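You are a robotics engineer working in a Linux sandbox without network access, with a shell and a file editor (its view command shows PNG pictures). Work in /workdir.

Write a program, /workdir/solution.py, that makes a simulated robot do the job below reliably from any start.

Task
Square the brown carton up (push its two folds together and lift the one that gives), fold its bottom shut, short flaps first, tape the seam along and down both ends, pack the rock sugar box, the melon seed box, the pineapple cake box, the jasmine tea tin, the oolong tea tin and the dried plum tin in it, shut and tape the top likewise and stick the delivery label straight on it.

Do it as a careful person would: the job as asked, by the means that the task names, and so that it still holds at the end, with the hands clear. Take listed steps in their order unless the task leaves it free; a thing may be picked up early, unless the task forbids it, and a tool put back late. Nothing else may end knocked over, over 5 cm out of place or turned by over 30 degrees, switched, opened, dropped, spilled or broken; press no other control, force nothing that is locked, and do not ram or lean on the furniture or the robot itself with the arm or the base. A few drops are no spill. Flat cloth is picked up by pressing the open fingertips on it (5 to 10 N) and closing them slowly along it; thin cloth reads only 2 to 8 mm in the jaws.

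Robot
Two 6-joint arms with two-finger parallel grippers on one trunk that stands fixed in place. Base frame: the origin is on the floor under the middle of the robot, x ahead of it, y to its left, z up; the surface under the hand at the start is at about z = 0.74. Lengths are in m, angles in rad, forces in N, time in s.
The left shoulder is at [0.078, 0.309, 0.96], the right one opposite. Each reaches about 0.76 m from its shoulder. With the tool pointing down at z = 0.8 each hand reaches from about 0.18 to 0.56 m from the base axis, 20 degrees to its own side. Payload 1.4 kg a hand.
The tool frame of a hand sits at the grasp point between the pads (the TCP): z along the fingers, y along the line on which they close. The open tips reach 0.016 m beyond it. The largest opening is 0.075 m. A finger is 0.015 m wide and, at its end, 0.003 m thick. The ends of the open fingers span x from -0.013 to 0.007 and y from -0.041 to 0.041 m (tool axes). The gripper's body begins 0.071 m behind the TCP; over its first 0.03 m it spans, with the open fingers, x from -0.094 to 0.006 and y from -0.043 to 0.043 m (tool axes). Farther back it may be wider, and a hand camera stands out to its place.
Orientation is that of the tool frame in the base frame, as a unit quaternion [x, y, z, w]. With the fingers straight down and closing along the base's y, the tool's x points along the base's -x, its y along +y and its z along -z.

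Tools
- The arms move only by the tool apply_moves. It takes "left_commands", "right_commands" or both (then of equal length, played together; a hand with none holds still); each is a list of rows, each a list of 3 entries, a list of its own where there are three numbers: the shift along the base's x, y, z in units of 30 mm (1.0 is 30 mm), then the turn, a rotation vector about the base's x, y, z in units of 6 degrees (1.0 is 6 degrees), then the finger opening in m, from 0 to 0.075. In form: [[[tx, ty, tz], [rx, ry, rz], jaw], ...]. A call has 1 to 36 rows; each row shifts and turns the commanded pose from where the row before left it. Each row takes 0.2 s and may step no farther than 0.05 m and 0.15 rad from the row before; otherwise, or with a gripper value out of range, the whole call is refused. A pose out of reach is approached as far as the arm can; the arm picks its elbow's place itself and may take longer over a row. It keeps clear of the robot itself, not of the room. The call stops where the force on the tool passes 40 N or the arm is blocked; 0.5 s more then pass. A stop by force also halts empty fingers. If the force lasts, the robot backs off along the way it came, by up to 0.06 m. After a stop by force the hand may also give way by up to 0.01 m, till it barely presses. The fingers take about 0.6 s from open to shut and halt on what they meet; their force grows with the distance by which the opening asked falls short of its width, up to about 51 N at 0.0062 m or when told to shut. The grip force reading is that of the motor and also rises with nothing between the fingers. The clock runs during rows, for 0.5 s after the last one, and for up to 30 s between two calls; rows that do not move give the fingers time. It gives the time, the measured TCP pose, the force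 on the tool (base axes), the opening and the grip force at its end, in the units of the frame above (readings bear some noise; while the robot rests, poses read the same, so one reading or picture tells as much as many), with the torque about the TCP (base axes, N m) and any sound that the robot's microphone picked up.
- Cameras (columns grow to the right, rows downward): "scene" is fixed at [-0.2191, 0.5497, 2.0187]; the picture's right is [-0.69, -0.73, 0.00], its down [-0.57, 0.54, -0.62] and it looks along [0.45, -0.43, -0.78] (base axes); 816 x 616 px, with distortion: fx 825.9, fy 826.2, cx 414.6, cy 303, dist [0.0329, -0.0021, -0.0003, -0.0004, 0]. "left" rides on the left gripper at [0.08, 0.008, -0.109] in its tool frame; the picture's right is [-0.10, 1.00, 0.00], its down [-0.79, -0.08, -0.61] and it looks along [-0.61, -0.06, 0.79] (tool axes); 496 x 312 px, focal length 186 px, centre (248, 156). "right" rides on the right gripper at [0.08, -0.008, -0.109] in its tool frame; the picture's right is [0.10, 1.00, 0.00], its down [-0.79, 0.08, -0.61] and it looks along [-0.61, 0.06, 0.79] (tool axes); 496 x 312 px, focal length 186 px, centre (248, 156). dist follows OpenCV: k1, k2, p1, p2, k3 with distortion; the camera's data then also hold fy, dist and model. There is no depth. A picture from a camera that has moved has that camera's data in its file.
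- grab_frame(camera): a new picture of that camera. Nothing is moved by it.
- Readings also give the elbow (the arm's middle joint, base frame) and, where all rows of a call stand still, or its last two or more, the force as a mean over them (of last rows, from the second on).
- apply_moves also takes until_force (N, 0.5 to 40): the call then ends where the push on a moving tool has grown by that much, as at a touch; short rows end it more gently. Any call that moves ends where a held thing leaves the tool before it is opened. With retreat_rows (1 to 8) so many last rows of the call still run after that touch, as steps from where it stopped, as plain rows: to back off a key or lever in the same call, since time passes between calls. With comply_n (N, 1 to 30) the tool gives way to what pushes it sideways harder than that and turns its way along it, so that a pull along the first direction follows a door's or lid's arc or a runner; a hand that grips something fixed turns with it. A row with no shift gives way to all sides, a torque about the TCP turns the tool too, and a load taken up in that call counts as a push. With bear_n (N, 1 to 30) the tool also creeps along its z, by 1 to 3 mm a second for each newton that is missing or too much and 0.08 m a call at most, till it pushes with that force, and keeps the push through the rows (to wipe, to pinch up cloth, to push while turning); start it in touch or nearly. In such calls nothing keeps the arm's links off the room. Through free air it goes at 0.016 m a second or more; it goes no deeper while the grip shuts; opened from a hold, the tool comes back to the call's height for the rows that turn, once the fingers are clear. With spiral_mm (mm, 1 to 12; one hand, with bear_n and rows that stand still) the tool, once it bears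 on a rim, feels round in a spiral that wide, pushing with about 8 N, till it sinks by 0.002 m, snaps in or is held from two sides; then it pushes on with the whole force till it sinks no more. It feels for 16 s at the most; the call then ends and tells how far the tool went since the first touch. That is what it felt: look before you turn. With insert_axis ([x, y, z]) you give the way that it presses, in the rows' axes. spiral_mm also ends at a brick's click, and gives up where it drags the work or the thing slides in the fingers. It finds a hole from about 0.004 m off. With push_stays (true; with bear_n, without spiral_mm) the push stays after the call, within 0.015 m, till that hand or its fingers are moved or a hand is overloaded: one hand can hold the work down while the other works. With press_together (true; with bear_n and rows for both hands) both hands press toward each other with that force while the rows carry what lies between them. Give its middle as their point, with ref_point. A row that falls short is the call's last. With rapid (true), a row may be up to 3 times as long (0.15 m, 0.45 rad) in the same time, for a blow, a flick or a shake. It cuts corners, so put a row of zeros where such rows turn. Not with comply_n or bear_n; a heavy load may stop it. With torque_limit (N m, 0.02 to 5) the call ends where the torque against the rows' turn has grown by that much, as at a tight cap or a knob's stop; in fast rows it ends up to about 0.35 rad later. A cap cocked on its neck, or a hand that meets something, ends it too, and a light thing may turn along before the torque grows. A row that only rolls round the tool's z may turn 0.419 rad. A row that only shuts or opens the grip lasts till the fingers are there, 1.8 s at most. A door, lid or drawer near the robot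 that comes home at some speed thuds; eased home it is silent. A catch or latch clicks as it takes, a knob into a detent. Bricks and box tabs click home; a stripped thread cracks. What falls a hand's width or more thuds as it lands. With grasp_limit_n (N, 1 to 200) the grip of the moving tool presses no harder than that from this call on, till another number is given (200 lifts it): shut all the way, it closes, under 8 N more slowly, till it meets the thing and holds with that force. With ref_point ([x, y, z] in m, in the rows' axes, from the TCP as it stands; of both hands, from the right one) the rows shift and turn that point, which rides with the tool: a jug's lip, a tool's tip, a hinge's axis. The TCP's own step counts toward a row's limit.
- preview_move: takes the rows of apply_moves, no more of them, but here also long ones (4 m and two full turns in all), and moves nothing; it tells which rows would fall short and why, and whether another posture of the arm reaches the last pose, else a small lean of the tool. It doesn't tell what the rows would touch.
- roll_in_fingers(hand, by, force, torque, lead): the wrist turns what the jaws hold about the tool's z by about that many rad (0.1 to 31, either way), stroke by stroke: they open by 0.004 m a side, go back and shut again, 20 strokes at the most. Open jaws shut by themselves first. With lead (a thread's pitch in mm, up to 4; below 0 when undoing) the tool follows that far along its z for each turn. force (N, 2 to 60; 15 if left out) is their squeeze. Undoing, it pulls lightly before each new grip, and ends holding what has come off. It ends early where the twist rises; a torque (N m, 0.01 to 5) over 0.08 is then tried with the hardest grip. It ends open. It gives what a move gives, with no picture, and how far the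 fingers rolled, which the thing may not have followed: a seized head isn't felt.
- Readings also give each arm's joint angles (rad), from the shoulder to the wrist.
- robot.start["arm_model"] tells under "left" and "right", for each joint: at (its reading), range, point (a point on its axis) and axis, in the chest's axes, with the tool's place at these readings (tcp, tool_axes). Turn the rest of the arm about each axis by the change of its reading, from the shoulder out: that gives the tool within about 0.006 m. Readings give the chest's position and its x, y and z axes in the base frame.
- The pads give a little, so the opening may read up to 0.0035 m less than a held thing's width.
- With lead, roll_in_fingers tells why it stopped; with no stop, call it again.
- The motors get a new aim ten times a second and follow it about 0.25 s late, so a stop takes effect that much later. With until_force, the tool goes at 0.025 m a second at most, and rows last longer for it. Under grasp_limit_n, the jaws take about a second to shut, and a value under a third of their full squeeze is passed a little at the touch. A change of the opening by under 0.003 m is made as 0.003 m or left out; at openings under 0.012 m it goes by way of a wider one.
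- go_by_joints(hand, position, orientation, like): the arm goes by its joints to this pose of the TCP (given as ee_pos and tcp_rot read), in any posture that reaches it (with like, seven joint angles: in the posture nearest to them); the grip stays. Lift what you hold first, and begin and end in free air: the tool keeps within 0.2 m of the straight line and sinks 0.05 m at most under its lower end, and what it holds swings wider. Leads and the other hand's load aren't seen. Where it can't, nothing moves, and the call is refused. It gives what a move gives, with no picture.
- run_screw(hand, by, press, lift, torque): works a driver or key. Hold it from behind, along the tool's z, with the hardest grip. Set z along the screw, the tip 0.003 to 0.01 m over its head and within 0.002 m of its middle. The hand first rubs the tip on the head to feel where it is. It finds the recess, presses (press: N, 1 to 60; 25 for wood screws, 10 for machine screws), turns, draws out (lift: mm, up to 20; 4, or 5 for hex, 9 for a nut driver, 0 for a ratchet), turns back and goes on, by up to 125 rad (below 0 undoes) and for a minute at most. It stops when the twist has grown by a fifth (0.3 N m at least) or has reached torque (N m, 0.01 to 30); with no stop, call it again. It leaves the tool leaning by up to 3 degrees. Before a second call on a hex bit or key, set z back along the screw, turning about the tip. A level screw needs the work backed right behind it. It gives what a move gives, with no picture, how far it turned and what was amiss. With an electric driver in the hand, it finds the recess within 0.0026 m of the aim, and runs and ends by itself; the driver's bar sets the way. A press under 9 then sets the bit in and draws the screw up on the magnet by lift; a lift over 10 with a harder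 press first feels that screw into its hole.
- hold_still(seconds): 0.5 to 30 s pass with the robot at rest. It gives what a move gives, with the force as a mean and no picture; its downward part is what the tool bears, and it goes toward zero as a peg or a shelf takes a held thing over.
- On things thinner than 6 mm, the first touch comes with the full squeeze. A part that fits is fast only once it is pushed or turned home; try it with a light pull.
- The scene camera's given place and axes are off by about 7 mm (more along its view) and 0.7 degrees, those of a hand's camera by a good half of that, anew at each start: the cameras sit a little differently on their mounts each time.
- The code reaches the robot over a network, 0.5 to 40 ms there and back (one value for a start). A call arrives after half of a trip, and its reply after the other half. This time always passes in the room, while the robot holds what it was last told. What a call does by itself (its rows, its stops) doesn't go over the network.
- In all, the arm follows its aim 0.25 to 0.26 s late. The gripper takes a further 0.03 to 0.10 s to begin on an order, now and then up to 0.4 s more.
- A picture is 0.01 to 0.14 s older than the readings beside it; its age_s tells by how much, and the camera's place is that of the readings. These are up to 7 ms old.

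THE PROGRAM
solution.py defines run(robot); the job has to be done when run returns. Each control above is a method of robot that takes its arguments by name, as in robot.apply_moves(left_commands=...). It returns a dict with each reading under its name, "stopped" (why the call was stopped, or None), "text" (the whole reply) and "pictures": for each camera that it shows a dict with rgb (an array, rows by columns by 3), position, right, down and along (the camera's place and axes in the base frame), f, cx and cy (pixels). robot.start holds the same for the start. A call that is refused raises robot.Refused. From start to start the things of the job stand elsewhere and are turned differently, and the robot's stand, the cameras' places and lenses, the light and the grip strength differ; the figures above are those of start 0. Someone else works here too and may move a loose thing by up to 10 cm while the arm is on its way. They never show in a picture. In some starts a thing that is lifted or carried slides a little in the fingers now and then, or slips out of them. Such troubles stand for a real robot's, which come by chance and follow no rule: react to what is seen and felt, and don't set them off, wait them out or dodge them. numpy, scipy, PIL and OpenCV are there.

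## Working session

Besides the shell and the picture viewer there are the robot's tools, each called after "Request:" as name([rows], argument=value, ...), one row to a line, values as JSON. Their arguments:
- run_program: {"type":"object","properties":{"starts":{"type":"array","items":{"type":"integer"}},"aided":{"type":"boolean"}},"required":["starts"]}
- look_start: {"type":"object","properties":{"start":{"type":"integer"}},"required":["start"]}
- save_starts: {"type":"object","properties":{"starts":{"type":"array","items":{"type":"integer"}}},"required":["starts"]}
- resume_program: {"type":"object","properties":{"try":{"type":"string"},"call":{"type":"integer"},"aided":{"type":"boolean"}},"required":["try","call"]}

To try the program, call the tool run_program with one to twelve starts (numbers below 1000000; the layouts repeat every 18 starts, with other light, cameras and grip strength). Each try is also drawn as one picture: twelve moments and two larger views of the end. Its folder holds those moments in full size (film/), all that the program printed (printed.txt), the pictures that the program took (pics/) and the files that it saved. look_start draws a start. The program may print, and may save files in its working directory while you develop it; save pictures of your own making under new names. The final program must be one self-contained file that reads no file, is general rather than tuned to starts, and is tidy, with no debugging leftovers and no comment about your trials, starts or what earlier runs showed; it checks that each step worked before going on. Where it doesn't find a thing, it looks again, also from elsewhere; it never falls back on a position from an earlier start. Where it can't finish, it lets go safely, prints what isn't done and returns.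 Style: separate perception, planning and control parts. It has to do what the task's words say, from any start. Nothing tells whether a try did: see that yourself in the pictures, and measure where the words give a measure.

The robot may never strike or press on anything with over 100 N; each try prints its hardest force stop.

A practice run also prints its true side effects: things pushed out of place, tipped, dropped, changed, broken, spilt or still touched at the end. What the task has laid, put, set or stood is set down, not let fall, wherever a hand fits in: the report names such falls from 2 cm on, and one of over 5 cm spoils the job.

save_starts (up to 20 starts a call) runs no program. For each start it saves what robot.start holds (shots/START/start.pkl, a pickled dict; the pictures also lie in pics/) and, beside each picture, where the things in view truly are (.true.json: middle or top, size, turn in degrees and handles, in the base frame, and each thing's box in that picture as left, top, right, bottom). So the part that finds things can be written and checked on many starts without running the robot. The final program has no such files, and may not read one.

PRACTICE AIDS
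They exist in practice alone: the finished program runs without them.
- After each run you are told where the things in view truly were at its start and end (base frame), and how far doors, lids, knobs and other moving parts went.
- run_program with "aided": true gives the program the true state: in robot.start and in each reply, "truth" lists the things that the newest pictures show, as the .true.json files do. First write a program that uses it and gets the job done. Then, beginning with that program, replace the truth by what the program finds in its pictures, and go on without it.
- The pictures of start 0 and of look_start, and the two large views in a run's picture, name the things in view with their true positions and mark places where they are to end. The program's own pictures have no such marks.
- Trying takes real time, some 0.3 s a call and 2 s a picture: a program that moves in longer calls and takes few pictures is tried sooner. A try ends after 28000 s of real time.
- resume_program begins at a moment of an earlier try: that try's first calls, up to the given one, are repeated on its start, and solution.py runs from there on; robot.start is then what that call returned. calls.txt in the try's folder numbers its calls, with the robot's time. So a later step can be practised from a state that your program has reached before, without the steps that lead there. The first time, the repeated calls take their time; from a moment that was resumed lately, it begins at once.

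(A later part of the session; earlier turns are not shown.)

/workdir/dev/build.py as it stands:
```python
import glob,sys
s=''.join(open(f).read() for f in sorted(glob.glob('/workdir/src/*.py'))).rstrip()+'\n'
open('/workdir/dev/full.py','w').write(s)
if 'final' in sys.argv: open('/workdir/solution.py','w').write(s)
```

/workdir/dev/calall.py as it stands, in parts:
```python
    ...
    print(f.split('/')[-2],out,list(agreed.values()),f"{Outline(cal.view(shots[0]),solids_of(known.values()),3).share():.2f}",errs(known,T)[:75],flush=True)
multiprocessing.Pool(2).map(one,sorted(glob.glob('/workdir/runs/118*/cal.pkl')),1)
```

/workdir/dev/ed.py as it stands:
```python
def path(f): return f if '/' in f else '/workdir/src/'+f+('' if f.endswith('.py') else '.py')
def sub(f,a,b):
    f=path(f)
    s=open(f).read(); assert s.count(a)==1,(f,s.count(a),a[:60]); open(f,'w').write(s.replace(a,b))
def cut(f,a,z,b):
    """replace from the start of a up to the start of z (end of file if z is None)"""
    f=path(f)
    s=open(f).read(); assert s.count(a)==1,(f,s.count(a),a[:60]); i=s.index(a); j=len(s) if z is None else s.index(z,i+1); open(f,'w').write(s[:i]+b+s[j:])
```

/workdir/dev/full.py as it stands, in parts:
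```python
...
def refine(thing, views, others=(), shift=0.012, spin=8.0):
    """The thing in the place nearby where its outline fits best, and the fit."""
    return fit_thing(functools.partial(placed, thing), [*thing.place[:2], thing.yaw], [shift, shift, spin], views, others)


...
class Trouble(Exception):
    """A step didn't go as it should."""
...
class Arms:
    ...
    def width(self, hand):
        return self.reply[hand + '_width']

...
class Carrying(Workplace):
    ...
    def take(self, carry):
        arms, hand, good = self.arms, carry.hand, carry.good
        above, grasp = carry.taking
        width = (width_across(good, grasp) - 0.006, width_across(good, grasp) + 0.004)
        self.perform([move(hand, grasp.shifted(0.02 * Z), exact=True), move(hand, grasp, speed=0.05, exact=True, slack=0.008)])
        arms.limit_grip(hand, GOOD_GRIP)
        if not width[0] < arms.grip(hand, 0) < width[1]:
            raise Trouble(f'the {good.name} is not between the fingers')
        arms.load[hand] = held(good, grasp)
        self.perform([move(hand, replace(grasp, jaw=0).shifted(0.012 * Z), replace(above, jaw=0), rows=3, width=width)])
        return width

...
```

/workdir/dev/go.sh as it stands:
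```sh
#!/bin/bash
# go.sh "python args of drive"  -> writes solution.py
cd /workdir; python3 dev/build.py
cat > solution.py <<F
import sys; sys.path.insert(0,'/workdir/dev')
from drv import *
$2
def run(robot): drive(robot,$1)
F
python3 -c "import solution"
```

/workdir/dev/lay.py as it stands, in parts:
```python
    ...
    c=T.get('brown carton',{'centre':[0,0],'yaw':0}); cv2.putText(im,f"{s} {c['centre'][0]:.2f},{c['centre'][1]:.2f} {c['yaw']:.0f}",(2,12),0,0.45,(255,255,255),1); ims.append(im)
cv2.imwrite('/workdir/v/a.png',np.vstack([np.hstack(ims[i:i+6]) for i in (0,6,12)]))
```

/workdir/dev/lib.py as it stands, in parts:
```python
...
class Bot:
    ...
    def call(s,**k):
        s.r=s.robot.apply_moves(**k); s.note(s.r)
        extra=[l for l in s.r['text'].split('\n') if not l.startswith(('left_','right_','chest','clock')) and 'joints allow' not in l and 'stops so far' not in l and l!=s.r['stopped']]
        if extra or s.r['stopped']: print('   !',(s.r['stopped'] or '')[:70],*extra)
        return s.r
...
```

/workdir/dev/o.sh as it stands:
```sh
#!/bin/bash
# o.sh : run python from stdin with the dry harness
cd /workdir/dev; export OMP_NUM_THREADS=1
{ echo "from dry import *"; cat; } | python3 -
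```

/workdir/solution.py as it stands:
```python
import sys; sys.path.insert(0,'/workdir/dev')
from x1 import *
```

```bash
cd /workdir; ls runs/118_start38/pics | grep -v json | sed -n 95,135p | tr '\n' ' '; grep -n "grab" runs/118_start38/calls.txt | awk '{print $1}' | sed 's/.*://' | tr '\n' ' ' | cut -c1-1200;  sed -n 680,692p runs/118_start38/calls.txt
```

```text
226_scene.png 228_scene.png 252_right.png 253_scene.png 255_scene.png 264_right.png 265_scene.png 279_right.png 280_scene.png 282_scene.png 303_right.png 304_scene.png 306_scene.png 326_scene.png 328_right.png 329_scene.png 332_left.png 333_scene.png 335_scene.png 354_right.png 355_scene.png 357_scene.png 380_right.png 381_scene.png 383_scene.png 404_right.png 405_scene.png 407_scene.png 415_right.png 416_scene.png 419_right.png 420_scene.png 432_right.png 433_scene.png 475_right.png 476_scene.png 478_scene.png 479_scene.png 481_right.png 483_scene.png 485_left.png 3 5 7 9 11 13 15 17 19 21 23 26 28 30 32 34 36 38 40 42 44 46 68 70 71 88 90 91 108 121 122 145 147 148 151 152 154 163 164 189 191 192 195 196 198 220 221 223 232 233 246 247 249 269 270 272 291 293 294 297 298 300 318 319 321 343 344 346 366 367 369 377 378 381 382 394 395 435 436 438 439 441 443 445 447 456 457 472 473 475 484 485 500 501 503 511 512 514 516 517 542 543 545 546 569 570 572 573 598 599 601 602 620 622 623 647 648 650 651 677 678 680 681 699 701 702 704 706 707 725 728 729 731 733 734 753 755 756 758 760 761 779 781 782 784 785 787 788 790 792 793 813 815 816 853 855 856 858 860 861 889 891 892 904 905 926 927 948 949 958 959 984 985 1006 1007 1018 1019 1029 1030 1041 1042 1045 1046 1061 1062 1104 1106 1107 1110 1111 1113 1115 1118 1121 1122 1166 1167 1169 1170 1172 1174 1176 1179 1180 1194 1195 1197 1198 1209 1210 1220 1221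 1224 1225 1236 1247 1256 1257 1259 
680 1477.4 s grab_frame
681 1477.4 s grab_frame
682 1478.6 s apply_moves
683 1479.4 s apply_moves
684 1480.1 s apply_moves
685 1481.2 s apply_moves
686 1482.0 s apply_moves
687 1482.7 s apply_moves
688 1483.4 s apply_moves
689 1484.2 s apply_moves
690 1485.9 s apply_moves
691 1486.8 s apply_moves
692 1487.8 s apply_moves
```

```bash
cd /workdir; cat > dev/pic.py <<'E'
"""pic.py RUN call... : the pictures grabbed at these calls"""
import sys,glob,cv2,numpy as np,os
r='/workdir/runs/'+sys.argv[1]
calls=[int(l.split()[0]) for l in open(r+'/calls.txt') if 'grab_frame' in l]
fs=sorted(glob.glob(r+'/pics/*.png'),key=lambda f:int(os.path.basename(f).split('_')[0])); fs=[f for f in fs if not os.path.basename(f).startswith('000')]
print(len(calls),len(fs)); ims=[]
for c in sys.argv[2:]:
    f=fs[np.argmin(np.abs(np.array(calls)-int(c)))]; im=cv2.imread(f)
    im=cv2.resize(im[100:500,90:726],(496,312),interpolation=cv2.INTER_AREA) if 'scene' in f else im[::-1,::-1].copy()
    cv2.putText(im,c+' '+os.path.basename(f),(3,14),0,0.45,(0,255,255)); ims.append(im)
ims+=[ims[0]*0]*(-len(ims)%3)
cv2.imwrite('/workdir/v/a.png',np.vstack([np.hstack(ims[i:i+3]) for i in range(0,len(ims),3)]))
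E
python3 dev/pic.py 118_start38 680 706 733 760 787 792
```

```text
219 219
```

View /workdir/v/a.png

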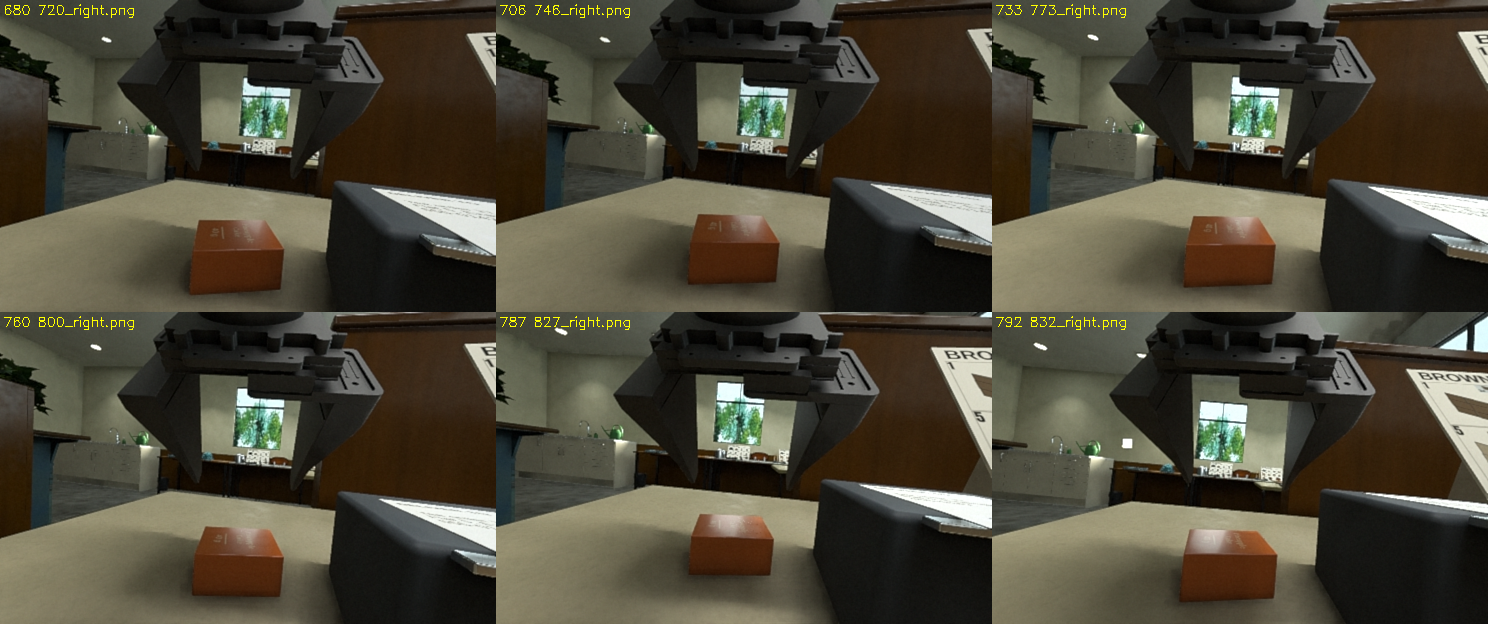

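```bash
cd /workdir; sed -n 1,104p src/d_wfind.py
```

```text
# ======================================================================================
# Perception: finding things
# ======================================================================================

SCENE = 'scene'
SURE = 0.45         # share of an outline that has to lie on edges of the pictures


def placed(thing, values):
    return replace(thing, place=vec(values[0], values[1], thing.place[2]), yaw=values[2])


def hiding(things):
    return [replace(solid, colour=None) for solid in solids_of(things)]


def fit_thing(make, guess, spread, views, others):
    """The thing, made from values that begin with its place, whose outline fits best; and the fit.

    Each view is allowed a small error of its own, in height and in its line of sight.
    """
    cover, thing, size = hiding(others), make(guess), len(guess)

    def scene(values):
        solids = make(values).solids() + cover
        return [(replace(view, position=view.position + error[0] * Z, centre=view.centre + error[1:]), solids)
                for view, error in zip(views, values[size:].reshape(-1, 3))]

    views = [view for view in views if any(view.shows(solid.block().corners()).any() for solid in thing.solids())]
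    reach = max([view.focal[0] * 2 * spread[0] / norm(thing.place - view.position) for view in views] + [7])
    fit = fit_outlines(scene, [*guess] + [0, 0, 0] * len(views), [*spread] + [0.0025, 0.6, 0.6] * len(views),
                       (int(min(reach, 24)), 5, 3) if views else ())
    return make(fit.values), fit


def refine(thing, views, others=(), shift=0.012, spin=8.0):
    """The thing in the place nearby where its outline fits best, and the fit."""
    return fit_thing(functools.partial(placed, thing), [*thing.place[:2], thing.yaw], [shift, shift, spin], views, others)


def colour_spots(thing):
    """By colour: points spread over the solids of a thing and points on the table around it, about its place."""
    solids, spots = [s for s in placed(thing, NONE).solids() if s.colour and s.block().half[0] > 0.02], {}
    for solid in solids:
        half = solid.shape.corners.max(axis=0) * (0.75 if solid.block().is_round else 0.92)
        steps = [np.linspace(-h, h, min(6, max(2, round(h / 0.012)))) if h > 0.006 else [h] for h in half]
        steps[2] = steps[2][-1:] if solid.axes[2, 2] > 0.9 else steps[2]
        spots.setdefault(solid.colour, []).extend(solid.middle + solid.axes @ p for p in itertools.product(*steps))
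    corners = np.vstack([solid.block().corners() for solid in solids])
    around = [at_height(corners[(corners @ heading(a)).argmax()] + 0.025 * heading(a), TABLE) for a in range(15, 360, 30)]
    return {colour: (np.array(points[::1 + len(points) // 40]), np.array(around)) for colour, points in spots.items()}


def likely_places(thing, views, low, high, yaws, step):
    """The places (x, y, yaw) where the pictures show all the colours of a thing and not around it, best first."""
    grid = np.array(list(itertools.product(np.arange(low[0], high[0], step), np.arange(low[1], high[1], step), [0])))

    def mean_at(view, shown, spots):
        points = (grid[:, None] + spots).reshape(-1, 3)
        column, row = np.clip(view.project(points) + 1.5, 0, vec(*shown.shape[::-1]) - 1).astype(int).T
        return shown[row, column].reshape(len(grid), -1).mean(axis=1)

    by_colour = []
    for colour, (spots, around) in colour_spots(thing).items():
        by_colour.append(np.zeros((len(yaws), len(grid))))
        for view in views:
            own = likeness(view.rgb, colour)
            inside, outside = np.pad((own - 0.3) * (view.hidden == 0), 1), np.pad(own * (view.hidden == 0), 1)
            for i, R in enumerate(turn(Z, yaw) for yaw in yaws):
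                by_colour[-1][i] += mean_at(view, inside, spots @ R.T) - 0.7 * mean_at(view, outside, around @ R.T)
    scores = np.mean(by_colour, axis=0) + np.min(by_colour, axis=0)
    while scores.max() > 0.05:
        i, k = np.unravel_index(scores.argmax(), scores.shape)
        yield vec(grid[k, 0], grid[k, 1], yaws[i])
        scores[:, np.linalg.norm(grid - grid[k], axis=1) < 0.045] = 0


def search(thing, views, low, high, yaws, others=(), step=0.012):
    """Look for a thing anywhere between two corners; None if it isn't seen."""
    thing = replace(thing, place=TABLE * Z)
    spins = (-45, 0, 45, 90) if isinstance(thing, Good) and not thing.is_round else (0,)
    found = []
    for values in itertools.islice(likely_places(thing, views, low, high, yaws, step), 3):
        found += [refine(placed(thing, values + spin * Z), views, others, 0.012, 12) for spin in spins]
    found = [(candidate, fit) for candidate, fit in found if fit.share > SURE and not any(
        block.distance(candidate.place + 0.015 * Z) < 0.005 for block in blocks_of(others))]
    return max(found, key=lambda pair: pair[1].found * pair[1].share)[0] if found else None


def is_sure(fit):
    return fit.share > SURE and fit.found > 14 and fit.spread[:2].max() < 0.002


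def find_again(thing, views, others, shift=0.01, spin=5.0):
    """The thing near its last place or, if it has been moved, a little way off; None if it isn't seen well."""
    found, fit = refine(thing, views, others, shift, spin)
    if fit.share < 0.65:
        yaws = thing.yaw + (np.zeros(1) if isinstance(thing, Good) else np.arange(-48, 49, 8))
        moved = search(thing, views, thing.place - 0.15, thing.place + 0.15, yaws, others)
        if moved is not None:
            found, fit = max((found, fit), refine(moved, views, others, 0.01, 5), key=lambda pair: pair[1].share)
    return found if is_sure(fit) else None
```

```bash
cd /workdir; python3 - <<'E'
import sys; sys.path.insert(0,'dev')
from ed import *
sub('d_wfind',"""    found, fit = refine(thing, views, others, shift, spin)
    if fit.share < 0.65:
""","""    turns = (0, 90) if isinstance(thing, Good) and not thing.is_round else (0,)     # a box is nearly square
    found, fit = max((refine(replace(thing, yaw=thing.yaw + by), views, others, shift, spin) for by in turns),
                     key=lambda pair: pair[1].share)
    if fit.share < 0.65:
""")
sub('h_work2',"""raise Trouble(f'the {good.name} is not between the fingers')""","""raise Trouble(f'the {good.name} is not between the fingers, which are {arms.width(hand):.3f} m apart')""")
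E
dev/go.sh "0,tries=5,quiet=True"
```

```text
(no output)
```

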